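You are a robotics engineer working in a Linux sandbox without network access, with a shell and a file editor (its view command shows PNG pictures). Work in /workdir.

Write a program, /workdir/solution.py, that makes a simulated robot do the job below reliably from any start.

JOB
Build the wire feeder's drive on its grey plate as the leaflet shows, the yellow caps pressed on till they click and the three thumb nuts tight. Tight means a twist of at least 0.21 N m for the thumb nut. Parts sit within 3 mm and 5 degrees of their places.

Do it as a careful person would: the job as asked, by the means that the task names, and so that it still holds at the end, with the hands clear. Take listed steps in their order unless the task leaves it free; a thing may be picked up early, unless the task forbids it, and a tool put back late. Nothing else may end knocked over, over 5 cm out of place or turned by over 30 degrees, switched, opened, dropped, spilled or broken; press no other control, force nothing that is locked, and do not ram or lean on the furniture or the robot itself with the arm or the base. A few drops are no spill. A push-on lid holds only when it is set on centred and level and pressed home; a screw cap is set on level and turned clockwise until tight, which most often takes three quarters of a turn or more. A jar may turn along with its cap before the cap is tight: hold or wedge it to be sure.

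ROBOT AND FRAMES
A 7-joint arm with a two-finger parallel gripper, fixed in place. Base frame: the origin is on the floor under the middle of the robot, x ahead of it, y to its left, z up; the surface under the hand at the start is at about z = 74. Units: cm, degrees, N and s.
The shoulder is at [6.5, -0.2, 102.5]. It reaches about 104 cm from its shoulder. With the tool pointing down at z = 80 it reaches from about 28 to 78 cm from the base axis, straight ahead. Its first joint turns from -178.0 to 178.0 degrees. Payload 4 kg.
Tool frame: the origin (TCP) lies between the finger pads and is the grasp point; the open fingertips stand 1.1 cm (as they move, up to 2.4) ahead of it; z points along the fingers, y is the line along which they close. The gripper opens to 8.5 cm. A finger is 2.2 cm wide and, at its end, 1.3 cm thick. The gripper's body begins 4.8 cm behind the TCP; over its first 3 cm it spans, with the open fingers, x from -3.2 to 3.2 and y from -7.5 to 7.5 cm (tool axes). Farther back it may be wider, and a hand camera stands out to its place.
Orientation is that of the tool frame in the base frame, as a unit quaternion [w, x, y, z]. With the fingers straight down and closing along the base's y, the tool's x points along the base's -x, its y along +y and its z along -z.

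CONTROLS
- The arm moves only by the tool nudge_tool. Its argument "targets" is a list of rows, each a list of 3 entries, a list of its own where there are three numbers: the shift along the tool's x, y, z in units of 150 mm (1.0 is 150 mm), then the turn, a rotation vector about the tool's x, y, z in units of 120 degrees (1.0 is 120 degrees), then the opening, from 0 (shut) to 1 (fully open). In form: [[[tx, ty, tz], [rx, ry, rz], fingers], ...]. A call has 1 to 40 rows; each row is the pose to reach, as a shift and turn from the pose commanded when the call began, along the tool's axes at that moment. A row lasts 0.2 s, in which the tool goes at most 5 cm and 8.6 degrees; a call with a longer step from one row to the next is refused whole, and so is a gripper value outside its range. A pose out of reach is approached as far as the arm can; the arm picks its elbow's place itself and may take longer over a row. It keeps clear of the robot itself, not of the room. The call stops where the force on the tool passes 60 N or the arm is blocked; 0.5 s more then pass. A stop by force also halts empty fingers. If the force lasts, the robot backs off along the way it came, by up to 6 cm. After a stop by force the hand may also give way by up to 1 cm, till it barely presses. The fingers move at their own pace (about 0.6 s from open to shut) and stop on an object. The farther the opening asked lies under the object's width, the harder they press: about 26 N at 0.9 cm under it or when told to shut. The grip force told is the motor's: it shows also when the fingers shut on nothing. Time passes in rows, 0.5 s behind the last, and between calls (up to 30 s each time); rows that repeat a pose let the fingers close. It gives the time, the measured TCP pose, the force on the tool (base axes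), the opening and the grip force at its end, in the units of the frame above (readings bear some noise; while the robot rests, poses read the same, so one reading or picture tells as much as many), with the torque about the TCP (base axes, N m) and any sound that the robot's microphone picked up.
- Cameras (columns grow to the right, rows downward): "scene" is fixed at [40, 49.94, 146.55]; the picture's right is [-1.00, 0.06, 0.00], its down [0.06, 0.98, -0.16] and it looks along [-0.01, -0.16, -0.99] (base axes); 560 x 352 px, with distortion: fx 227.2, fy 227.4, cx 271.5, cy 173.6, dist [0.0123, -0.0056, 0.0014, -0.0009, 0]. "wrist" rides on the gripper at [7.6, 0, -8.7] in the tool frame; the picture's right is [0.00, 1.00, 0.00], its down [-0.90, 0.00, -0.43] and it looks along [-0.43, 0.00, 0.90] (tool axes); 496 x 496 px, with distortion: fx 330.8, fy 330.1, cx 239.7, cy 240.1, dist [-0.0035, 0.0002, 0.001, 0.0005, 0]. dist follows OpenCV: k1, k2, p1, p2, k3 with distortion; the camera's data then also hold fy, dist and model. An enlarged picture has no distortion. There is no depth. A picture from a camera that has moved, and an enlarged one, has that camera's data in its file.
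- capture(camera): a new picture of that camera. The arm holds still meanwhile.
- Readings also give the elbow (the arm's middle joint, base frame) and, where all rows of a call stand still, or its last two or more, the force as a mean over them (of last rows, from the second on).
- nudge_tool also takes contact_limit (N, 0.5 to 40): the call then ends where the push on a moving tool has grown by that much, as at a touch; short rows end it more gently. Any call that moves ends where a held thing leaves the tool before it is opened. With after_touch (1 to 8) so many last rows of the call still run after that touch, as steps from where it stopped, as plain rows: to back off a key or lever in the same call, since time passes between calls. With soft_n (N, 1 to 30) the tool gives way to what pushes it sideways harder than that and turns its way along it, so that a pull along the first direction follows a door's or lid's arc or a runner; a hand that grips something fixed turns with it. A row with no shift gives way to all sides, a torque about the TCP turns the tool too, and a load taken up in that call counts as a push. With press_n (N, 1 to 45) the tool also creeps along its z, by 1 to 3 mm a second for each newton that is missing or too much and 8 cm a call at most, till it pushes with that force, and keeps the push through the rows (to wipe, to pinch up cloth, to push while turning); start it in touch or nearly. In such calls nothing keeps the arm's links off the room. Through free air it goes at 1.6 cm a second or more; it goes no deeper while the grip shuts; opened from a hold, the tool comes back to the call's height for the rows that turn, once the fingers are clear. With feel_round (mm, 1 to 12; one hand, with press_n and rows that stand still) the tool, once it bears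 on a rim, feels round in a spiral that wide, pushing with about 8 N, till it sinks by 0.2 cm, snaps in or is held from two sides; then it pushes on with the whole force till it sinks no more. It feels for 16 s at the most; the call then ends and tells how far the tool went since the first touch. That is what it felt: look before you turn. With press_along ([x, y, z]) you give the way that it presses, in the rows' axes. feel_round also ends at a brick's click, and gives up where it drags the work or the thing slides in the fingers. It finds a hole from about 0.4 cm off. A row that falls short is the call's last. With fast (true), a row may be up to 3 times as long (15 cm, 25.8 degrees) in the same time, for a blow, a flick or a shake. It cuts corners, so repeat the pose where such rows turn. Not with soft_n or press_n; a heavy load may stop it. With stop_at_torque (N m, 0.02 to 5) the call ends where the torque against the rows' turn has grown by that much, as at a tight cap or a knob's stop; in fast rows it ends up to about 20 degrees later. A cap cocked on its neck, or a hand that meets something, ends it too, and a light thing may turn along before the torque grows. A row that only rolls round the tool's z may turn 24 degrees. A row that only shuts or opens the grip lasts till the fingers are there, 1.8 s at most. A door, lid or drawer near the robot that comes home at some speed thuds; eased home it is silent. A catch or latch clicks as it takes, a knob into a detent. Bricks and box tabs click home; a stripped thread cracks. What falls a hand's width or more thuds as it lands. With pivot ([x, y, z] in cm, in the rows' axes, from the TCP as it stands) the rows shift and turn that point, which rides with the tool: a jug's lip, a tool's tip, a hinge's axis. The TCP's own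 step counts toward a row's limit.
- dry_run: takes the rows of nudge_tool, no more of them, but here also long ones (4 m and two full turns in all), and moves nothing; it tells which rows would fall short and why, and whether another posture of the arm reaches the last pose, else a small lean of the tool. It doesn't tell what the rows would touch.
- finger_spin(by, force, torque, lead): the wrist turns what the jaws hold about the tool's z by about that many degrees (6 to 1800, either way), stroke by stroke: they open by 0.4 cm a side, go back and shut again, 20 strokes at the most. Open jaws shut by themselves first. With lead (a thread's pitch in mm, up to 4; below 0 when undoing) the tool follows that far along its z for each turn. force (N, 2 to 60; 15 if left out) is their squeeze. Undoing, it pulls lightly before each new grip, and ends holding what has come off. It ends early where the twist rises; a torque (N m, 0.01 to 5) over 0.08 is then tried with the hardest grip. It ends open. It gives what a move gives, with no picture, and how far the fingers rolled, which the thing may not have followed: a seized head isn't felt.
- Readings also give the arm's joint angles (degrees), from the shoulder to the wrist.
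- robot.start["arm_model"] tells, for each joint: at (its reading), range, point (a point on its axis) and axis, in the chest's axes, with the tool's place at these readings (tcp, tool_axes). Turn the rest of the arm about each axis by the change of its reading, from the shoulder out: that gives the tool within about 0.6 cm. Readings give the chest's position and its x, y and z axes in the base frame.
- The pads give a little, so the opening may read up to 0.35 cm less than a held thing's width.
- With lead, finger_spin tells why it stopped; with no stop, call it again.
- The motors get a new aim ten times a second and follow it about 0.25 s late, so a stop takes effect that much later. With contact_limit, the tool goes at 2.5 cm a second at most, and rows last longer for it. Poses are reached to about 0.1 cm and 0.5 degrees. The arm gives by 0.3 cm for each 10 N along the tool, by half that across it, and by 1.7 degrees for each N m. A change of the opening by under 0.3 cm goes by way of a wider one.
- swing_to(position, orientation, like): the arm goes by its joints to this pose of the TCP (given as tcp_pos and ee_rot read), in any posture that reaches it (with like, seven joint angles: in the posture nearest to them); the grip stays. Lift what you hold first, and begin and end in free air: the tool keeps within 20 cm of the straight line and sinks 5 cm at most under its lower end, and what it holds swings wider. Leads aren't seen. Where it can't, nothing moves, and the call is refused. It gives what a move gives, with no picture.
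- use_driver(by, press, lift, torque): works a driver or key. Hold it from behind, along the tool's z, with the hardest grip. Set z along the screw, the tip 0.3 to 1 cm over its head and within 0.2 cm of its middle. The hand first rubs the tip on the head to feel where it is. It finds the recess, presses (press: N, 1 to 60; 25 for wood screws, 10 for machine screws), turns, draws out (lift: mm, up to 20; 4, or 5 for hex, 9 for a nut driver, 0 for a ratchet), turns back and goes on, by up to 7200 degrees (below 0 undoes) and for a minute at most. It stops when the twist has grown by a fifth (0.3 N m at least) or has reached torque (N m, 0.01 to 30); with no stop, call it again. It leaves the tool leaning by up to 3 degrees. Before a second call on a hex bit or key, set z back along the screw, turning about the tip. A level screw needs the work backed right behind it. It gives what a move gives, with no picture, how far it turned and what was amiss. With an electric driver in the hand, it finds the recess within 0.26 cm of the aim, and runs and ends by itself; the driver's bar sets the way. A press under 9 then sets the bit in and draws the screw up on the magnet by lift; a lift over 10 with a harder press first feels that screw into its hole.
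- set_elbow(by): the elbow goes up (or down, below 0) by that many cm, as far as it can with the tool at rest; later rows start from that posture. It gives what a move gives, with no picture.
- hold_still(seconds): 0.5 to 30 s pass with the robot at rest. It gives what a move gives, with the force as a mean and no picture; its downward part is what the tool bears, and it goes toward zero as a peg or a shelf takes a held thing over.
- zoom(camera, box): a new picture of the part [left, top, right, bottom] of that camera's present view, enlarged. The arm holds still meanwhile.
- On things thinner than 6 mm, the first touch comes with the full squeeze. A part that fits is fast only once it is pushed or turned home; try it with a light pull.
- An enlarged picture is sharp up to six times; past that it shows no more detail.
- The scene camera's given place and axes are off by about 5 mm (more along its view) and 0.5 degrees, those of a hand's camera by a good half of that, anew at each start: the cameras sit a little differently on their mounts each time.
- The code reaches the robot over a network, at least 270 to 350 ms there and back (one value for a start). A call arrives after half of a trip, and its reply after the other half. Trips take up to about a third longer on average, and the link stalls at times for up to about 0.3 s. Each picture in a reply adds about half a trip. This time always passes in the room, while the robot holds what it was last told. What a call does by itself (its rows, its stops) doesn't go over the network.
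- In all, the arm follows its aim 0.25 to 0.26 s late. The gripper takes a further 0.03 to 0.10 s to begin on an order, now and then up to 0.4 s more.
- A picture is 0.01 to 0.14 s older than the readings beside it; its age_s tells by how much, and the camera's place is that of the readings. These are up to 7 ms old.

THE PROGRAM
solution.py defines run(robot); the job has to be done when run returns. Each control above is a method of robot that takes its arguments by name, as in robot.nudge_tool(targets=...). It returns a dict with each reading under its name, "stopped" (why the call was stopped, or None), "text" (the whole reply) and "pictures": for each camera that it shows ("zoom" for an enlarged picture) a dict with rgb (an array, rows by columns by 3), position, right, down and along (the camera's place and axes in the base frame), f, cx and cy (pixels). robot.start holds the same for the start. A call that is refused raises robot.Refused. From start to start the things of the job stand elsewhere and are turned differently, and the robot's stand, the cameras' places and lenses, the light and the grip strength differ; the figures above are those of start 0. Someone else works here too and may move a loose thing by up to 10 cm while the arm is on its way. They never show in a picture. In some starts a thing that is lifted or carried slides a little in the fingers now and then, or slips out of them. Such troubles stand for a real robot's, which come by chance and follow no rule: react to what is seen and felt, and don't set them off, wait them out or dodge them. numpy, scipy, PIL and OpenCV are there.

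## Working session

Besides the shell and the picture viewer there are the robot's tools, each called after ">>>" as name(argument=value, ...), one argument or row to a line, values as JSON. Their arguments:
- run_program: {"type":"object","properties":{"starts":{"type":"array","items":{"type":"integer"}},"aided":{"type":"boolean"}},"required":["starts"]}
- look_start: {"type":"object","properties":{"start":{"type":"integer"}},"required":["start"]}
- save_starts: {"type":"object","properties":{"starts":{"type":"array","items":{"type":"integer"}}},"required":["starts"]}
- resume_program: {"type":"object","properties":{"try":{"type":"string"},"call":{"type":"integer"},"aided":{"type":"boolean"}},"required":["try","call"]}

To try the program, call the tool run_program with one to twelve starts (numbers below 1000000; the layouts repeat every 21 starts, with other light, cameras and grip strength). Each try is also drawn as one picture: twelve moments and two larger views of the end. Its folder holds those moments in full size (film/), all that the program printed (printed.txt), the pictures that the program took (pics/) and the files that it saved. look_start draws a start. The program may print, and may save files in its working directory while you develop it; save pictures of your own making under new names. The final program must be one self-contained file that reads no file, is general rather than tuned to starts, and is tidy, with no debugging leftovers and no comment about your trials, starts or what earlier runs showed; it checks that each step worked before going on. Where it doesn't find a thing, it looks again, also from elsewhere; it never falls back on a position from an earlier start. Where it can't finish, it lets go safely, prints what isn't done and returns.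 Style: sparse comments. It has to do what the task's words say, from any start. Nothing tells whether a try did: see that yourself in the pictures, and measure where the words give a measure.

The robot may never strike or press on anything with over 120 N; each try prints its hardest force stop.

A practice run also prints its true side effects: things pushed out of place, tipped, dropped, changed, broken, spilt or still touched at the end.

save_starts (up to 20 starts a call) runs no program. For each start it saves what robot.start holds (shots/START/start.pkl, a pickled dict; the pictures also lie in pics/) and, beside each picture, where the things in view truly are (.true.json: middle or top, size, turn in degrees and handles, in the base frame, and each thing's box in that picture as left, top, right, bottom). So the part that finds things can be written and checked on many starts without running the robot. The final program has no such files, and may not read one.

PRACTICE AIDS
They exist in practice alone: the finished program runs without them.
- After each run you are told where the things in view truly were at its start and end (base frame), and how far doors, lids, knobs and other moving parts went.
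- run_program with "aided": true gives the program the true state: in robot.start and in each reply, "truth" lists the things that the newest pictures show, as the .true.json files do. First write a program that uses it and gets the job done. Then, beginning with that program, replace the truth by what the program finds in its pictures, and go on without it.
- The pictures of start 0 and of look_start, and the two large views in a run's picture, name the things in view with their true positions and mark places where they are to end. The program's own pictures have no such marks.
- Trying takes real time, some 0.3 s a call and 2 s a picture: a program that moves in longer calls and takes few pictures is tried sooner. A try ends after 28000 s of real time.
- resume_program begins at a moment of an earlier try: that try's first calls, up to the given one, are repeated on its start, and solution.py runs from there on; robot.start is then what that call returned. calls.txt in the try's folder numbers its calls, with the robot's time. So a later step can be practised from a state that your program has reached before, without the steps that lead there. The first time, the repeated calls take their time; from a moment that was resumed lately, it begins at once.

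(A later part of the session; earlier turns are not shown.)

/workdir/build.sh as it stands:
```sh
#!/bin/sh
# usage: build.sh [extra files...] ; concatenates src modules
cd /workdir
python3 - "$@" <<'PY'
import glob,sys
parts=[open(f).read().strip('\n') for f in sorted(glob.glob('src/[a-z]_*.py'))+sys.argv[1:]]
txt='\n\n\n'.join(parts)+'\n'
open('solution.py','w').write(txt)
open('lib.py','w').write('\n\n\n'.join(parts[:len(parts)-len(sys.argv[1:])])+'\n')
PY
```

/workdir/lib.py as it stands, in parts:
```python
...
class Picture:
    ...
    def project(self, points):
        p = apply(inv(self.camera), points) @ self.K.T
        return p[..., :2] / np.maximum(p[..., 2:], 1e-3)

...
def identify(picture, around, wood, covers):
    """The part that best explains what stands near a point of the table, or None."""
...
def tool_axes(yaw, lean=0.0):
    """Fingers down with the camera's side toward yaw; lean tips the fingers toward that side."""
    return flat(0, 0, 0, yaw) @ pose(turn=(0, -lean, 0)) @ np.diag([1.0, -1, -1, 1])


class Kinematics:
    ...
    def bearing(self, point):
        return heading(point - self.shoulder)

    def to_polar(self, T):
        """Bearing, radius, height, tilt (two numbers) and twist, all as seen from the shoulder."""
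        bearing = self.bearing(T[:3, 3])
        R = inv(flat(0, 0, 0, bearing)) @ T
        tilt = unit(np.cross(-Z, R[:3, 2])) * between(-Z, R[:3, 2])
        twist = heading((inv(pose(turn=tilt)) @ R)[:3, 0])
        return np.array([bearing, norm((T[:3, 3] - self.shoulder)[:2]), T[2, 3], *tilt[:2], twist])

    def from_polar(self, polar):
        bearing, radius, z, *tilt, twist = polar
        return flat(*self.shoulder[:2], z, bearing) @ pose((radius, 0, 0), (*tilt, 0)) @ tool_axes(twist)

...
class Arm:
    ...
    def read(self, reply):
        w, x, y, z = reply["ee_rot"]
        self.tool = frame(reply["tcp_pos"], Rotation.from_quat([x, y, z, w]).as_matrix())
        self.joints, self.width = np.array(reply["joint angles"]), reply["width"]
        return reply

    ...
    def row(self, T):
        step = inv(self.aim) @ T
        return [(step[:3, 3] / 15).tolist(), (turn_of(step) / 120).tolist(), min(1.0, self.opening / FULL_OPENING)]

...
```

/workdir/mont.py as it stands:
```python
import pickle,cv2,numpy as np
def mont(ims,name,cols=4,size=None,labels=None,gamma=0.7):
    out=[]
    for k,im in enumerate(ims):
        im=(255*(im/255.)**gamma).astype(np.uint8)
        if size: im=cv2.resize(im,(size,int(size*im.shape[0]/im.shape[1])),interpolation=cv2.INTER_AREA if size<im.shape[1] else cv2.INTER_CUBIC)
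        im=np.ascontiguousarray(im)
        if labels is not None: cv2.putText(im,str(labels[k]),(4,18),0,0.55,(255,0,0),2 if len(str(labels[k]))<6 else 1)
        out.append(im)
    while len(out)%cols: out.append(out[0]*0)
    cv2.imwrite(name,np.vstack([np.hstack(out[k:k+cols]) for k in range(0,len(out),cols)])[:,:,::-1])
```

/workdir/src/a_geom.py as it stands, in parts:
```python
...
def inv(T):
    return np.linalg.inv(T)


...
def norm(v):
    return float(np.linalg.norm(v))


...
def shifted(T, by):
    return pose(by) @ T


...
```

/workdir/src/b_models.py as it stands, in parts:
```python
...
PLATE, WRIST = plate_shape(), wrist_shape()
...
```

>>> run_program(
  starts=[7,16,1,4],
)

```text
start 7: the program ran to its end; ended at 82 s after 43 calls; force stops 0; side effects: none; picture: runs/010_start7/film.png
truly, at the start (base frame, cm): brass pinion middle [41.2, 52.6, 75.3], turned -155.0 degrees; drive gear middle [3.8, 80.0, 75.0], turned -5.0 degrees; grooved drive roll middle [27.7, 87.6, 75.0], turned -170.0 degrees; drive gear middle [0.6, 58.8, 75.0], turned 167.0 degrees; grooved drive roll middle [8.1, 47.9, 75.0], turned 31.0 degrees; inlet guide middle [29.8, 24.1, 76.0], turned -167.0 degrees; centre guide middle [-6.5, 71.0, 76.0], turned -81.0 degrees; outlet guide middle [15.8, 67.5, 76.0], turned -68.0 degrees; pressure arm middle [44.4, 20.7, 76.5], turned -34.0 degrees; pressure roll middle [23.5, 34.5, 75.0], turned -161.0 degrees; tension lever middle [59.3, 34.4, 75.1], turned -54.0 degrees; pressure arm middle [79.1, 14.5, 76.5], turned -17.0 degrees; pressure roll middle [56.4, 21.0, 75.0], turned -180.0 degrees; tension lever middle [60.4, 9.9, 75.1], turned -129.0 degrees; pivot bridge middle [51.6, 38.2, 74.5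], turned 176.0 degrees; retaining cap middle [55.6, 42.3, 74.8], turned -175.0 degrees
truly, at the end (base frame, cm): brass pinion middle [41.2, 52.6, 75.3], turned -155.0 degrees; drive gear middle [3.8, 80.0, 75.0], turned -5.0 degrees; grooved drive roll middle [27.7, 87.6, 75.0], turned -170.0 degrees; drive gear middle [0.6, 58.8, 75.0], turned 167.0 degrees; grooved drive roll middle [8.1, 47.9, 75.0], turned 31.0 degrees; inlet guide middle [29.8, 24.1, 76.0], turned -167.0 degrees; centre guide middle [-6.5, 71.0, 76.0], turned -81.0 degrees; outlet guide middle [15.8, 67.5, 76.0], turned -68.0 degrees; pressure arm middle [44.4, 20.7, 76.5], turned -34.0 degrees; pressure roll middle [23.5, 34.5, 75.0], turned -161.0 degrees; tension lever middle [59.3, 34.4, 75.1], turned -54.0 degrees; pressure arm middle [79.1, 14.5, 76.5], turned -17.0 degrees; pressure roll middle [56.4, 21.0, 75.0], turned -180.0 degrees; tension lever middle [60.4, 9.9, 75.1], turned -129.0 degrees; pivot bridge middle [51.6, 38.2, 74.5], turned 176.0 degrees; retaining cap middle [55.6, 42.3, 74.8], turned -175.0 degrees
]"]
   [7 20.7] nudge_tool {'targets': 13} tcp [40.92, 37.06, 95.21] F [0.0, -0.6, -0.3] w 8.5 q [54, 32, 13, 82, -8, 67, 5]  {"joints allow a turn about the tool's z of": [220.0, -220.0]}
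      text: ["joints allow a turn about the tool's z of: [220.0, -220.0]"]
   [9 25.1] nudge_tool {'targets': 15} tcp [34.92, 39.41, 95.23] F [0.7, -0.4, 0.6] w 8.5 q [74, 31, 32, 87, -17, 67, -74]  {"joints allow a turn about the tool's z of": [140.0, -310.0]}
      text: ["joints allow a turn about the tool's z of: [140.0, -310.0]"]
plate [31.601 40.796 80.972] [  0.014  -0.015 -45.014] [-0.202 -0.085  0.322] [0.042 0.038 0.046] leaflet [-6.158 25.898 -6.724]
   [11 32.0] nudge_tool {'targets': 21} tcp [15.64, 72.42, 105.68] F [0.3, -0.3, 0.7] w 8.5 q [84, 48, 5, 35, -5, 77, 2]  {"joints allow a turn about the tool's z of": [190.0, -180.0]}
      text: ["joints allow a turn about the tool's z of: [190.0, -180.0]"]
   [19 44.3] nudge_tool {'targets': 10} tcp [1.89, 61.01, 105.79] F [-0.4, 0.0, 0.3] w 8.5 q [96, 31, 4, 64, -2, 70, 2]  {"joints allow a turn about the tool's z of": [20.0, -190.0]}
      text: ["joints allow a turn about the tool's z of: [20.0, -190.0]"]
   [23 51.1] nudge_tool {'targets': 13} tcp [24.03, 32.73, 105.98] F [-0.6, -0.4, 0.5] w 8.5 q [74, -2, 12, 108, 0, 59, 0]  {"joints allow a turn about the tool's z of": [170.0, -170.0]}
      text: ["joints allow a turn about the tool's z of: [170.0, -170.0]"]
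   [30 62.3] nudge_tool {'targets': 10} tcp [43.07, 52.12, 105.86] F [-0.4, -0.1, 1.2] w 8.5 q [62, 36, 17, 56, -12, 74, 7]  {"joints allow a turn about the tool's z of": [200.0, -190.0]}
      text: ["joints allow a turn about the tool's z of: [200.0, -190.0]"]
   [34 69.7] nudge_tool {'targets': 16} tcp [51.83, 10.72, 105.91] F [-0.9, -0.2, 0.2] w 8.5 q [38, 12, 32, 94, -10, 61, 9]  {"joints allow a turn about the tool's z of": [230.0, -170.0]}
      text: ["joints allow a turn about the tool's z of: [230.0, -170.0]"]
   [35 72.3] swing_to {'position': [51.85, 10.87, 105.87], 'orientation': [-0.02, 0.98, 0.12, 0.13], 'like': [13.15, 11.89, 0.0, 92.67, -0.06, 60.44, 0.23]} tcp [51.84, 10.88, 105.92] F [0.4, -0.7, -0.7] w 8.5 q [13, 12, 0, 92, 0, 61, 0]  
   [41 81.0] nudge_tool {'targets': 8} tcp [66.07, 24.95, 105.8] F [0.4, 0.6, 0.2] w 8.5 q [22, 38, -2, 53, 1, 75, -1]  {"joints allow a turn about the tool's z of": [190.0, -190.0]}
      text: ["joints allow a turn about the tool's z of: [190.0, -190.0]"]
RESULT True 20 31 81.0 plate -45.01 80.97

start 16: the program ran to its end; ended at 89 s after 44 calls; force stops 0; side effects: none; picture: runs/010_start16/film.png
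truly, at the start (base frame, cm): brass pinion middle [22.8, 33.0, 75.3], turned -144.0 degrees; drive gear middle [37.8, 81.9, 75.0], turned -141.0 degrees; grooved drive roll middle [4.6, 75.2, 75.0], turned -46.0 degrees; drive gear middle [10.3, 59.9, 75.0], turned -164.0 degrees; grooved drive roll middle [19.4, 64.1, 75.0], turned 166.0 degrees; inlet guide middle [30.2, 51.0, 76.0], turned -118.0 degrees; centre guide middle [-3.7, 61.4, 76.0], turned -6.0 degrees; outlet guide middle [20.6, 47.7, 76.0], turned -123.0 degrees; pressure arm middle [50.4, 22.7, 76.5], turned 122.0 degrees; pressure roll middle [63.7, 4.3, 75.0], turned 125.0 degrees; tension lever middle [80.6, 26.8, 75.1], turned 168.0 degrees; pressure arm middle [49.0, 9.2, 76.5], turned -54.0 degrees; pressure roll middle [67.7, 17.5, 75.0], turned -9.0 degrees; tension lever middle [61.8, 30.0, 75.1], turned 98.0 degrees; pivot bridge middle [55.9, 35.5, 74.5], turned -122.0 degrees; retaining cap middle [71.5, 34.2, 74.8], turned 164.0 degrees
truly, at the end (base frame, cm): brass pinion middle [22.8, 33.0, 75.3], turned -144.0 degrees; drive gear middle [37.8, 81.9, 75.0], turned -141.0 degrees; grooved drive roll middle [4.6, 75.2, 75.0], turned -46.0 degrees; drive gear middle [10.3, 59.9, 75.0], turned -164.0 degrees; grooved drive roll middle [19.4, 64.1, 75.0], turned 166.0 degrees; inlet guide middle [30.2, 51.0, 76.0], turned -118.0 degrees; centre guide middle [-3.7, 61.4, 76.0], turned -6.0 degrees; outlet guide middle [20.6, 47.7, 76.0], turned -123.0 degrees; pressure arm middle [50.4, 22.7, 76.5], turned 122.0 degrees; pressure roll middle [63.7, 4.3, 75.0], turned 125.0 degrees; tension lever middle [80.6, 26.8, 75.1], turned 168.0 degrees; pressure arm middle [49.0, 9.2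, 76.5], turned -54.0 degrees; pressure roll middle [67.7, 17.5, 75.0], turned -9.0 degrees; tension lever middle [61.8, 30.0, 75.1], turned 98.0 degrees; pivot bridge middle [55.9, 35.5, 74.5], turned -122.0 degrees; retaining cap middle [71.5, 34.2, 74.8], turned 164.0 degrees
'targets': 15} tcp [33.91, 40.47, 94.88] F [0.1, 0.6, -0.3] w 8.51 q [39, 32, -27, 85, 15, 66, 57]  {"joints allow a turn about the tool's z of": [290.0, -160.0]}
      text: ["joints allow a turn about the tool's z of: [290.0, -160.0]"]
   [7 23.7] nudge_tool {'targets': 13} tcp [44.4, 33.74, 94.83] F [0.0, 0.1, 0.7] w 8.51 q [37, 32, -6, 81, 4, 67, 1]  {"joints allow a turn about the tool's z of": [220.0, -220.0]}
      text: ["joints allow a turn about the tool's z of: [220.0, -220.0]"]
   [9 28.1] nudge_tool {'targets': 15} tcp [38.25, 36.11, 94.81] F [0.2, 0.5, 1.1] w 8.51 q [56, 29, 12, 88, -6, 64, -77]  {"joints allow a turn about the tool's z of": [140.0, -310.0]}
      text: ["joints allow a turn about the tool's z of: [140.0, -310.0]"]
plate [35.147 37.266 81.042] [  0.016  -0.008 -45.019] [ 0.023 -0.015 -0.008] [ 0.075 -0.001 -0.087] leaflet [-2.034 26.307 -7.085]
   [11 34.9] nudge_tool {'targets': 20} tcp [18.92, 68.96, 105.84] F [-1.1, 0.4, 0.2] w 8.51 q [74, 43, -13, 45, 10, 73, -4]  {"joints allow a turn about the tool's z of": [190.0, -190.0]}
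      text: ["joints allow a turn about the tool's z of: [190.0, -190.0]"]
   [18 45.6] nudge_tool {'targets': 10} tcp [5.44, 57.5, 106.13] F [0.6, 0.3, 0.3] w 8.51 q [80, 27, -18, 72, 10, 67, -7]  {"joints allow a turn about the tool's z of": [120.0, -210.0]}
      text: ["joints allow a turn about the tool's z of: [120.0, -210.0]"]
   [22 53.5] nudge_tool {'targets': 15} tcp [27.55, 29.39, 105.84] F [0.9, -0.5, -0.2] w 8.51 q [48, -2, -5, 109, 0, 59, 1]  {"joints allow a turn about the tool's z of": [170.0, -170.0]}
      text: ["joints allow a turn about the tool's z of: [170.0, -170.0]"]
   [29 65.1] nudge_tool {'targets': 10} tcp [46.64, 48.55, 106.05] F [-0.6, 1.0, -0.8] w 8.51 q [49, 35, -1, 57, 0, 73, 0]  {"joints allow a turn about the tool's z of": [190.0, -190.0]}
      text: ["joints allow a turn about the tool's z of: [190.0, -190.0]"]
   [36 78.1] nudge_tool {'targets': 16} tcp [55.34, 7.31, 106.06] F [0.6, 0.3, -0.6] w 8.51 q [16, 16, 11, 88, -4, 62, 4]  {"joints allow a turn about the tool's z of": [230.0, -180.0]}
      text: ["joints allow a turn about the tool's z of: [230.0, -180.0]"]
   [42 87.3] nudge_tool {'targets': 9} tcp [69.48, 21.4, 105.98] F [0.4, 0.1, -0.2] w 8.51 q [22, 41, 9, 46, -7, 78, 3]  {"joints allow a turn about the tool's z of": [190.0, -190.0]}
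      text: ["joints allow a turn about the tool's z of: [190.0, -190.0]"]
RESULT True 20 33 87.3 plate -45.02 81.04

start 1: the program ran to its end; ended at 93 s after 50 calls; force stops 0; side effects: none; picture: runs/010_start1/film.png
truly, at the start (base frame, cm): brass pinion middle [32.0, 61.3, 75.3], turned -55.0 degrees; drive gear middle [23.2, 74.8, 75.0], turned -12.0 degrees; grooved drive roll middle [24.3, 31.6, 75.0], turned 129.0 degrees; drive gear middle [13.7, 62.4, 75.0], turned 142.0 degrees; grooved drive roll middle [17.7, 50.5, 75.0], turned 38.0 degrees; inlet guide middle [32.6, 71.6, 76.0], turned -13.0 degrees; centre guide middle [-5.8, 64.0, 76.0], turned 141.0 degrees; outlet guide middle [24.2, 55.4, 76.0], turned -12.0 degrees; pressure arm middle [50.0, 16.2, 76.5], turned -65.0 degrees; pressure roll middle [30.3, 28.0, 75.0], turned 113.0 degrees; tension lever middle [75.7, 8.0, 75.1], turned -39.0 degrees; pressure arm middle [63.0, 11.6, 76.5], turned -172.0 degrees; pressure roll middle [47.0, 6.0, 75.0], turned 153.0 degrees; tension lever middle [60.3, 30.4, 75.1], turned 75.0 degrees; pivot bridge middle [72.6, 22.0, 74.5], turned -18.0 degrees; retaining cap middle [72.7, 32.8, 74.8], turned 33.0 degrees
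truly, at the end (base frame, cm): brass pinion middle [32.0, 61.3, 75.3], turned -55.0 degrees; drive gear middle [23.2, 74.8, 75.0], turned -12.0 degrees; grooved drive roll middle [24.3, 31.6, 75.0], turned 129.0 degrees; drive gear middle [13.7, 62.4, 75.0], turned 142.0 degrees; grooved drive roll middle [17.7, 50.5, 75.0], turned 38.0 degrees; inlet guide middle [32.6, 71.6, 76.0], turned -13.0 degrees; centre guide middle [-5.8, 64.0, 76.0], turned 141.0 degrees; outlet guide middle [24.2, 55.4, 76.0], turned -12.0 degrees; pressure roll middle [30.3, 28.0, 75.0], turned 113.0 degrees; tension lever middle [60.3, 30.4, 75.1], turned 75.0 degrees; thumb nut middle [13.3, 44.3, 75.1], turned -147.0 degrees; thumb nut middle [6.2, 61.5, 75.1], turned -33.0 degrees; leaflet middle [58.1, 59.0, 87.3], turned -35.0 degrees

plate [35.15  37.239 81.121] [  0.017  -0.01  -44.941] [-0.4   -0.312  0.017] [-0.333  0.118 -0.232] leaflet [ 2.669 22.18  -7.099]
   [11 31.3] nudge_tool {'targets': 20} tcp [19.04, 68.84, 105.77] F [0.0, 0.1, 0.1] w 8.53 q [85, 42, 14, 46, -12, 73, 6]  {"joints allow a turn about the tool's z of": [190.0, -180.0]}
      text: ["joints allow a turn about the tool's z of: [190.0, -180.0]"]
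   [21 46.7] nudge_tool {'targets': 10} tcp [5.56, 57.53, 106.08] F [0.1, -0.3, 0.8] w 8.53 q [95, 26, 8, 72, -4, 67, 3]  {"joints allow a turn about the tool's z of": [0.0, -210.0]}
      text: ["joints allow a turn about the tool's z of: [0.0, -210.0]"]
   [24 52.1] nudge_tool {'targets': 15} tcp [27.55, 29.17, 106.07] F [0.1, -0.1, -0.3] w 8.53 q [73, -4, 18, 109, 1, 59, 0]  {"joints allow a turn about the tool's z of": [170.0, -180.0]}
      text: ["joints allow a turn about the tool's z of: [170.0, -180.0]"]
   [31 62.1] nudge_tool {'targets': 10} tcp [46.7, 48.61, 106.2] F [0.6, -0.4, 0.3] w 8.53 q [62, 36, 25, 57, -17, 75, 10]  {"joints allow a turn about the tool's z of": [200.0, -180.0]}
      text: ["joints allow a turn about the tool's z of: [200.0, -180.0]"]
   [35 69.7] nudge_tool {'targets': 16} tcp [55.51, 7.3, 105.98] F [0.4, 0.2, 0.6] w 8.53 q [37, 18, 40, 88, -15, 63, 14]  {"joints allow a turn about the tool's z of": [230.0, -170.0]}
      text: ["joints allow a turn about the tool's z of: [230.0, -170.0]"]
   [36 72.5] swing_to {'position': [55.42, 7.42, 106.01], 'orientation': [-0.01, 0.99, 0.07, 0.13], 'like': [8.35, 15.62, 0.0, 87.42, -0.06, 61.96, 0.21]} tcp [55.41, 7.42, 105.98] F [-0.5, 0.2, 0.5] w 8.53 q [10, 16, 2, 88, -1, 62, 1]  
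   [43 82.9] nudge_tool {'targets': 9} tcp [69.57, 21.58, 105.84] F [-0.4, 0.6, 0.1] w 8.53 q [18, 42, -2, 45, 2, 78, -1]  {"joints allow a turn about the tool's z of": [190.0, -190.0]}
      text: ["joints allow a turn about the tool's z of: [190.0, -190.0]"]
   [46 87.8] nudge_tool {'targets': 8} tcp [65.29, 39.61, 106.04] F [-0.3, 0.8, 0.3] w 8.53 q [33, 51, -4, 25, 4, 88, -1]  {"joints allow a turn about the tool's z of": [180.0, -180.0]}
      text: ["joints allow a turn about the tool's z of: [180.0, -180.0]"]
   [48 92.1] nudge_tool {'targets': 13} tcp [36.3, 65.09, 105.88] F [-0.2, 0.6, 0.2] w 8.53 q [62, 46, -9, 39, 8, 76, -3]  {"joints allow a turn about the tool's z of": [180.0, -190.0]}
      text: ["joints allow a turn about the tool's z of: [180.0, -190.0]"]
RESULT True 21 36 92.1 plate -44.94 81.12

start 4: the program ran to its end; ended at 84 s after 43 calls; force stops 0; side effects: none; picture: runs/010_start4/film.png
truly, at the start (base frame, cm): brass pinion middle [28.7, 55.0, 75.3], turned -11.0 degrees; drive gear middle [14.5, 76.6, 75.0], turned 129.0 degrees; grooved drive roll middle [34.5, 59.1, 75.0], turned -68.0 degrees; drive gear middle [26.8, 66.7, 75.0], turned 176.0 degrees; grooved drive roll middle [10.6, 56.7, 75.0], turned -27.0 degrees; inlet guide middle [27.0, 33.4, 76.0], turned -21.0 degrees; centre guide middle [29.5, 76.7, 76.0], turned -69.0 degrees; outlet guide middle [3.3, 68.8, 76.0], turned -17.0 degrees; pressure arm middle [53.7, 8.9, 76.5], turned 57.0 degrees; pressure roll middle [49.8, 17.5, 75.0], turned 14.0 degrees; tension lever middle [64.4, 31.9, 75.1], turned 36.0 degrees; pressure arm middle [32.5, 25.1, 76.5], turned -39.0 degrees; pressure roll middle [62.5, 4.6, 75.0], turned 33.0 degrees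; tension lever middle [66.5, -5.1, 75.1], turned 122.0 degrees; pivot bridge middle [66.5, 18.2, 74.5], turned 128.0 degrees; retaining cap middle [82.1, 23.6, 74.8], turned -4.0 degrees
truly, at the end (base frame, cm): brass pinion middle [28.7, 55.0, 75.3], turned -11.0 degrees; drive gear middle [14.5, 76.6, 75.0], turned 129.0 degrees; grooved drive roll middle [34.5, 59.1, 75.0], turned -68.0 degrees; drive gear middle [26.8, 66.7, 75.0], turned 176.0 degrees; grooved drive roll middle [10.6, 56.7, 75.0], turned -27.0 degrees; inlet guide middle [27.0, 33.4, 76.0], turned -21.0 degrees; centre guide middle [29.5, 76.7, 76.0], turned -69.0 degrees; outlet guide middle [3.3, 68.8, 76.0], turned -17.0 degrees; pressure arm middle [53.7, 8.9, 76.5], turned 57.0 degrees; pressure roll middle [49.8, 17.5, 75.0], turned 14.0 degrees; tension lever middle [64.4, 31.9, 75.1], turned 36.0 degrees; pressure arm middle [32.5, 25.1, 76.5], turned -39.0 degrees; pressure roll middle [62.5, 4.6, 75.0], turned 33.0 degrees; tension lever middle [66.5, -5.1, 75.1], turned 122.0 degrees; pivot bridge middle [66.5, 18.2, 74.5], turned 128.0 degrees; retaining cap middle [82.1, 23.6, 74.8], turned -4.0 degrees
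s': 15} tcp [37.76, 36.82, 94.84] F [-1.1, -0.6, 0.2] w 8.53 q [27, 34, -37, 86, 21, 67, 58]  {"joints allow a turn about the tool's z of": [300.0, -150.0]}
      text: ["joints allow a turn about the tool's z of: [300.0, -150.0]"]
   [7 21.0] nudge_tool {'targets': 13} tcp [48.19, 30.14, 94.86] F [-0.5, -0.1, -0.1] w 8.53 q [26, 34, -15, 79, 9, 68, 2]  {"joints allow a turn about the tool's z of": [230.0, -210.0]}
      text: ["joints allow a turn about the tool's z of: [230.0, -210.0]"]
   [9 25.4] nudge_tool {'targets': 15} tcp [42.21, 32.53, 95.02] F [0.4, 0.5, -0.1] w 8.53 q [44, 29, 3, 87, -2, 65, -75]  {"joints allow a turn about the tool's z of": [150.0, -300.0]}
      text: ["joints allow a turn about the tool's z of: [150.0, -300.0]"]
plate [38.663 33.718 81.01 ] [  0.02   -0.006 -45.023] [-0.202 -0.024  0.1  ] [-0.242 -0.108  0.038] leaflet [-4.807 25.53  -6.991]
   [11 32.0] nudge_tool {'targets': 19} tcp [22.84, 68.13, 105.93] F [0.7, 0.1, 0.1] w 8.53 q [71, 49, -20, 33, 16, 85, -5]  {"joints allow a turn about the tool's z of": [180.0, -190.0]}
      text: ["joints allow a turn about the tool's z of: [180.0, -190.0]"]
   [22 48.6] nudge_tool {'targets': 9} tcp [8.72, 53.95, 105.9] F [-0.2, -0.1, 0.3] w 8.53 q [70, 24, -26, 79, 13, 65, -10]  {"joints allow a turn about the tool's z of": [180.0, -220.0]}
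      text: ["joints allow a turn about the tool's z of: [180.0, -220.0]"]
   [25 55.3] nudge_tool {'targets': 16} tcp [30.96, 25.96, 105.83] F [-0.5, 0.5, 0.1] w 8.53 q [35, -3, -10, 109, -1, 58, 2]  {"joints allow a turn about the tool's z of": [170.0, -170.0]}
      text: ["joints allow a turn about the tool's z of: [170.0, -170.0]"]
   [30 64.5] nudge_tool {'targets': 10} tcp [50.11, 44.98, 105.86] F [-0.6, -0.6, 1.1] w 8.53 q [41, 35, -9, 58, 6, 73, -3]  {"joints allow a turn about the tool's z of": [190.0, -200.0]}
      text: ["joints allow a turn about the tool's z of: [190.0, -200.0]"]
   [35 73.5] nudge_tool {'targets': 16} tcp [58.94, 3.96, 105.92] F [-0.6, 0.7, 0.1] w 8.53 q [6, 20, 3, 82, -1, 63, 1]  {"joints allow a turn about the tool's z of": [220.0, -220.0]}
      text: ["joints allow a turn about the tool's z of: [220.0, -220.0]"]
   [41 82.6] nudge_tool {'targets': 9} tcp [72.98, 17.84, 105.83] F [0.1, 0.1, -0.1] w 8.53 q [15, 45, 0, 38, 0, 82, 0]  {"joints allow a turn about the tool's z of": [190.0, -180.0]}
      text: ["joints allow a turn about the tool's z of: [190.0, -180.0]"]
RESULT True 20 32 82.6 plate -45.02 81.01
```

View /workdir/runs/010_start7/film.png

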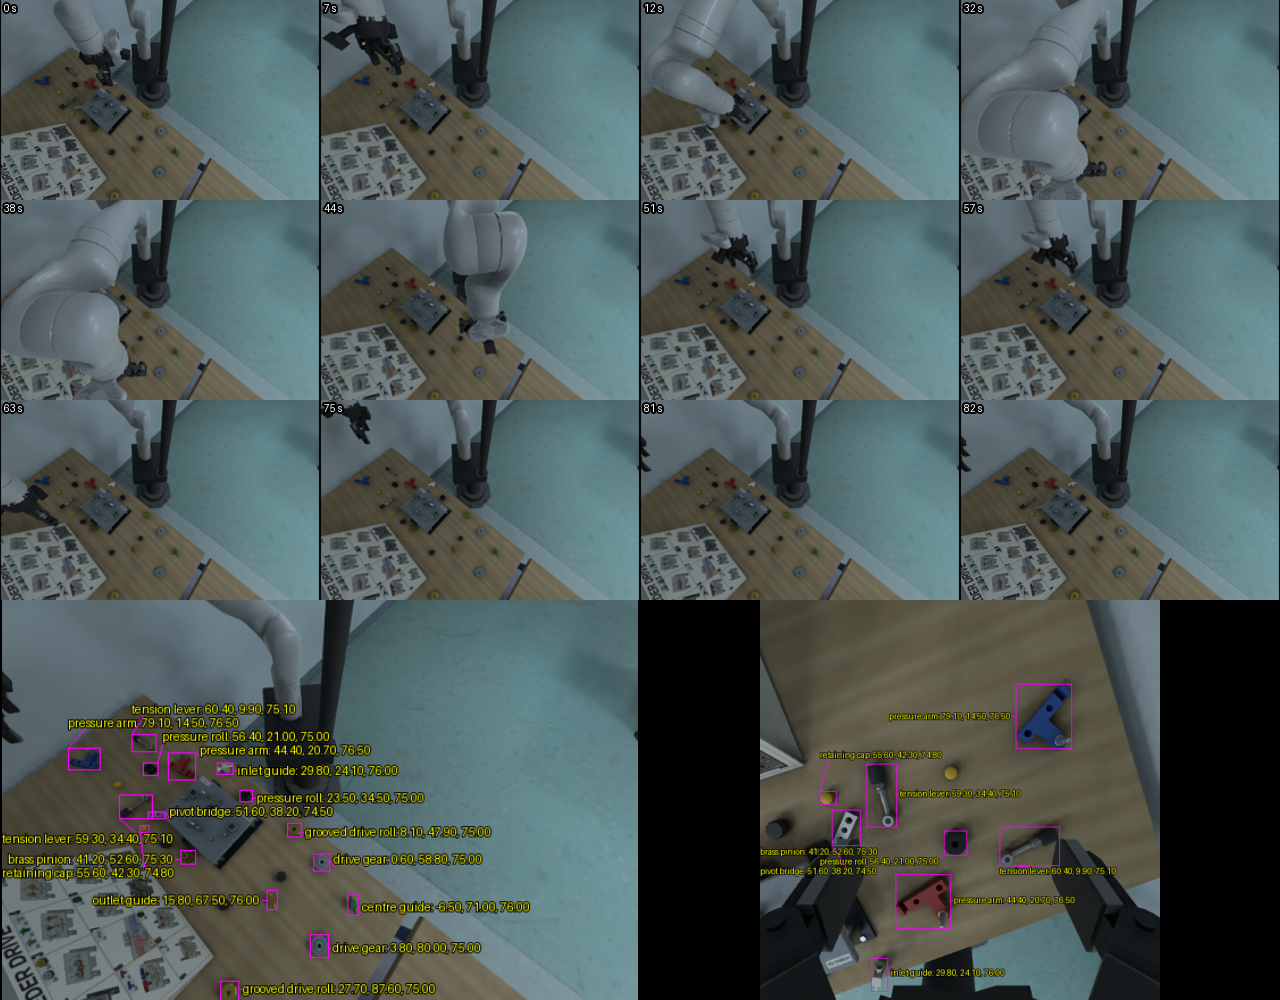

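```bash
cd /workdir && python3 - <<'E'
exec(open('/workdir/dev.py').read())
for s in range(20):
    st=pickle.load(open(f'shots/{s}/start.pkl','rb')); print(s,st['pictures']['scene']['position'],st['chest position'],st['tcp_pos'])
d=pickle.load(open('runs/010_start1/log.pkl','rb'))
for k,T in d['loose']: print(k,T[:3,3],(inv(d['plate'])@T)[:3,3])
E
```

```text
0 [ 40.    49.94 146.55] [0.0, 0.01, 102.47] [24.22, 39.07, 108.13]
1 [ 21.97  49.91 146.55] [0.01, 0.01, 102.48] [4.56, 37.37, 108.02]
2 [  5.18  49.98 146.59] [0.01, 0.01, 102.46] [46.38, 19.34, 106.91]
3 [ 40.07  64.8  146.62] [-0.01, -0.0, 102.48] [39.55, -23.45, 112.98]
4 [ 40.04  64.87 146.57] [0.01, 0.0, 102.49] [33.04, 18.04, 112.95]
5 [ 22.15  50.06 146.59] [0.0, 0.01, 102.48] [29.62, 23.16, 112.59]
6 [ 39.98  64.89 130.56] [0.01, 0.01, 102.47] [16.18, 43.04, 104.66]
7 [  4.99  64.88 146.57] [0.01, -0.0, 102.49] [19.59, 37.4, 107.86]
8 [ 22.22 -49.85 130.67] [0.01, -0.01, 102.48] [51.02, -18.7, 105.03]
9 [ 39.95  49.97 146.55] [0.0, 0.01, 102.49] [21.53, 36.38, 111.56]
10 [  5.07 -49.73 146.67] [0.01, -0.0, 102.47] [40.22, 22.19, 110.84]
11 [ 39.97  64.89 146.56] [0.0, -0.01, 102.5] [40.14, 20.81, 112.21]
12 [ 39.96  64.84 146.58] [0.0, -0.0, 102.48] [25.4, 27.76, 112.51]
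13 [ 39.94  64.89 146.57] [0.01, -0.02, 102.46] [-3.23, 43.53, 104.58]
14 [ 39.98  49.97 146.55] [-0.01, -0.0, 102.48] [22.48, 40.12, 107.43]
15 [  5.25  49.97 146.65] [-0.01, 0.0, 102.46] [48.39, 25.54, 105.05]
16 [ 39.93  64.84 146.59] [-0.01, 0.0, 102.49] [45.38, -7.37, 109.77]
17 [  5.13  49.81 130.63] [-0.0, 0.02, 102.5] [45.57, 29.61, 105.08]
18 [  5.07  50.   130.56] [-0.0, -0.02, 102.47] [51.5, 17.4, 109.85]
19 [ 22.04  49.97 146.55] [-0.02, -0.01, 102.47] [10.95, 35.98, 110.79]
gear [23.218 74.803 74.119] [-34.98   18.159  -7.006]
gear [13.814 62.37  74.121] [-32.854   2.715  -6.999]
drive roll [17.796 50.432 74.117] [-21.603  -2.922  -7.002]
pinion [32.124 61.27  74.121] [-19.117  14.871  -7.003]
nut [13.367 44.192 74.121] [-20.33  -10.468  -6.995]
inlet guide [32.457 71.604 74.122] [-26.181  22.42   -7.005]
nut [ 6.232 61.385 74.121] [-37.525  -3.338  -6.997]
centre guide [-5.668 63.926 74.119] [-47.743  -9.944  -6.995]
drive roll [24.311 31.5   74.114] [ -3.618 -11.722  -7.002]
pressure roll [47.051  5.894 74.113] [ 30.565 -13.783  -7.005]
pressure roll [30.253 27.933 74.117] [  3.107 -10.048  -7.001]
nut [51.851 28.281 74.12 ] [18.15   5.453 -7.003]
cap [36.063 19.95  74.119] [ 12.859 -11.595  -6.999]
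lever [64.158 29.303 74.124] [26.139 14.87  -7.003]
cap [24.053 55.357 74.12 ] [-20.653   4.983  -7.002]
blue arm [66.74   9.836 74.114] [41.717  2.915 -7.009]
red arm [53.466 13.904 74.098] [29.449 -3.582 -7.023]
bridge [72.497 21.921 74.119] [37.256 15.535 -7.009]
cap [72.57  32.719 74.119] [29.681 23.23  -7.011]
lever [73.231  4.858 74.117] [49.829  3.976 -7.008]
outlet guide [24.109 55.324 74.116] [-20.59    5.     -7.005]
```

```bash
cd /workdir && cat >> dev.py <<'E'
def frompic(l):
    rgb=cv2.imdecode(l['png'],cv2.IMREAD_UNCHANGED); K=l['K']
    p=Picture(dict(rgb=rgb,f=K[0,0],cx=K[0,2],cy=K[1,2]),l['camera'],l['tool'],l['opening']); p.l=l; return p
def loadrun(name):
    d=pickle.load(open(f'/workdir/runs/{name}/log.pkl','rb')); return d,[frompic(l) for l in d['log']]
E
python3 - <<'E'
exec(open('/workdir/dev.py').read())
d,pics=loadrun('010_start1')
pt=np.array([24.1,55.3,74.12]); ims=[]
for i,p in enumerate(pics):
    if i>5 and p.K[0,0]>400 and norm(p.project(pt)-248)<120:
        th=identify(p,pt,d['wood'],[p.hand,(PLATE,d['plate'])]); print(i,p.notes); ims.append(p.rgb)
mont(ims,'tmp/a.png',cols=len(ims),size=400)
E
cat > tmp/exp.py <<'E'
def run(robot):
    a = Arm(robot); K = a.kin
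    print(robot.start['pictures']['scene']['position'])
    for goal in [(-5, 62, 80, 0), (5, 55, 106, 20), (5, 45, 95, 0), (40, 62, 100, 20), (90, 20, 80, 0)]:
        T = shifted(tool_axes(K.bearing(np.array(goal[:3])), goal[3]), goal[:3])
        e = [K.to_polar(a.aim), K.to_polar(T)]
        path = [K.from_polar(e[0] + (e[1] - e[0]) * s) for s in np.linspace(0, 1, 6)[1:]]
        r = robot.dry_run(targets=[a.row(P) for P in path])
        print(goal, {k: v for k, v in r.items() if k != 'text'}, r['text'])
E
./build.sh tmp/exp.py
```

```text
10 [('outlet guide', 503, 0.8, 0.77, 14250), ('outlet guide', 466, 0.69, 0.59, 11006)]
24 [('cap', 114, 0.41, 0.56, 2691), ('outlet guide', 110, 0.19, 0.64, 2492), ('outlet guide', 84, 0.16, 0.64, 2227)]
35 [('outlet guide', 499, 0.78, 0.8, 13879), ('outlet guide', 460, 0.67, 0.63, 10890)]
```

>>> run_program(
  starts=[17],
)

```text
start 17: the program ran to its end; ended at 2 s after 5 calls; force stops 0; side effects: none; picture: runs/011_start17/film.png
truly, at the start (base frame, cm): brass pinion middle [44.2, 15.8, 75.3], turned -54.0 degrees; drive gear middle [53.1, 36.5, 75.0], turned 75.0 degrees; grooved drive roll middle [75.9, 13.6, 75.0], turned 105.0 degrees; drive gear middle [61.8, 37.9, 75.0], turned 131.0 degrees; grooved drive roll middle [49.3, 54.4, 75.0], turned 174.0 degrees; inlet guide middle [58.9, 26.4, 76.0], turned -66.0 degrees; centre guide middle [46.3, 29.2, 76.0], turned 137.0 degrees; outlet guide middle [75.7, 28.6, 76.0], turned 116.0 degrees; pressure arm middle [51.8, -8.4, 76.5], turned -83.0 degrees; pressure roll middle [46.9, 2.5, 75.0], turned -2.0 degrees; tension lever middle [81.3, -15.7, 75.1], turned 68.0 degrees; pressure arm middle [50.2, -29.1, 76.5], turned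 86.0 degrees; pressure roll middle [67.2, -11.2, 75.0], turned -8.0 degrees; tension lever middle [74.6, -40.0, 75.1], turned 65.0 degrees; pivot bridge middle [64.5, -35.4, 74.5], turned -152.0 degrees; retaining cap middle [61.3, -24.0, 74.8], turned -89.0 degrees
truly, at the end (base frame, cm): brass pinion middle [44.2, 15.8, 75.3], turned -54.0 degrees; drive gear middle [53.1, 36.5, 75.0], turned 75.0 degrees; grooved drive roll middle [75.9, 13.6, 75.0], turned 105.0 degrees; drive gear middle [61.8, 37.9, 75.0], turned 131.0 degrees; grooved drive roll middle [49.3, 54.4, 75.0], turned 174.0 degrees; inlet guide middle [58.9, 26.4, 76.0], turned -66.0 degrees; centre guide middle [46.3, 29.2, 76.0], turned 137.0 degrees; outlet guide middle [75.7, 28.6, 76.0], turned 116.0 degrees; pressure arm middle [51.8, -8.4, 76.5], turned -83.0 degrees; pressure roll middle [46.9, 2.5, 75.0], turned -2.0 degrees; tension lever middle [81.3, -15.7, 75.1], turned 68.0 degrees; pressure arm middle [50.2, -29.1, 76.5], turned 86.0 degrees; pressure roll middle [67.2, -11.2, 75.0], turned -8.0 degrees; tension lever middle [74.6, -40.0, 75.1], turned 65.0 degrees; pivot bridge middle [64.5, -35.4, 74.5], turned -152.0 degrees; retaining cap middle [61.3, -24.0, 74.8], turned -89.0 degrees
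[  5.13  49.81 130.63]
(-5, 62, 80, 0) {'stopped': None, 'every row is in reach': '', 'pictures': {}} every row is in reach
(5, 55, 106, 20) {'stopped': None, 'every row is in reach': '', 'pictures': {}} every row is in reach
(5, 45, 95, 0) {'stopped': None, 'every row is in reach': '', 'pictures': {}} every row is in reach
(40, 62, 100, 20) {'stopped': None, 'every row is in reach': '', 'pictures': {}} every row is in reach
(90, 20, 80, 0) {'stopped': None, 'would fall short': 'row 4, 5 (row 4: joint 4 at its end (1 is at the shoulder); short by 10.9 cm and 33.0 degrees; no clear posture reaches the last pose from here)', 'pictures': {}} would fall short: row 4, 5 (row 4: joint 4 at its end (1 is at the shoulder); short by 10.9 cm and 33.0 degrees; no clear posture reaches the last pose from here)
```

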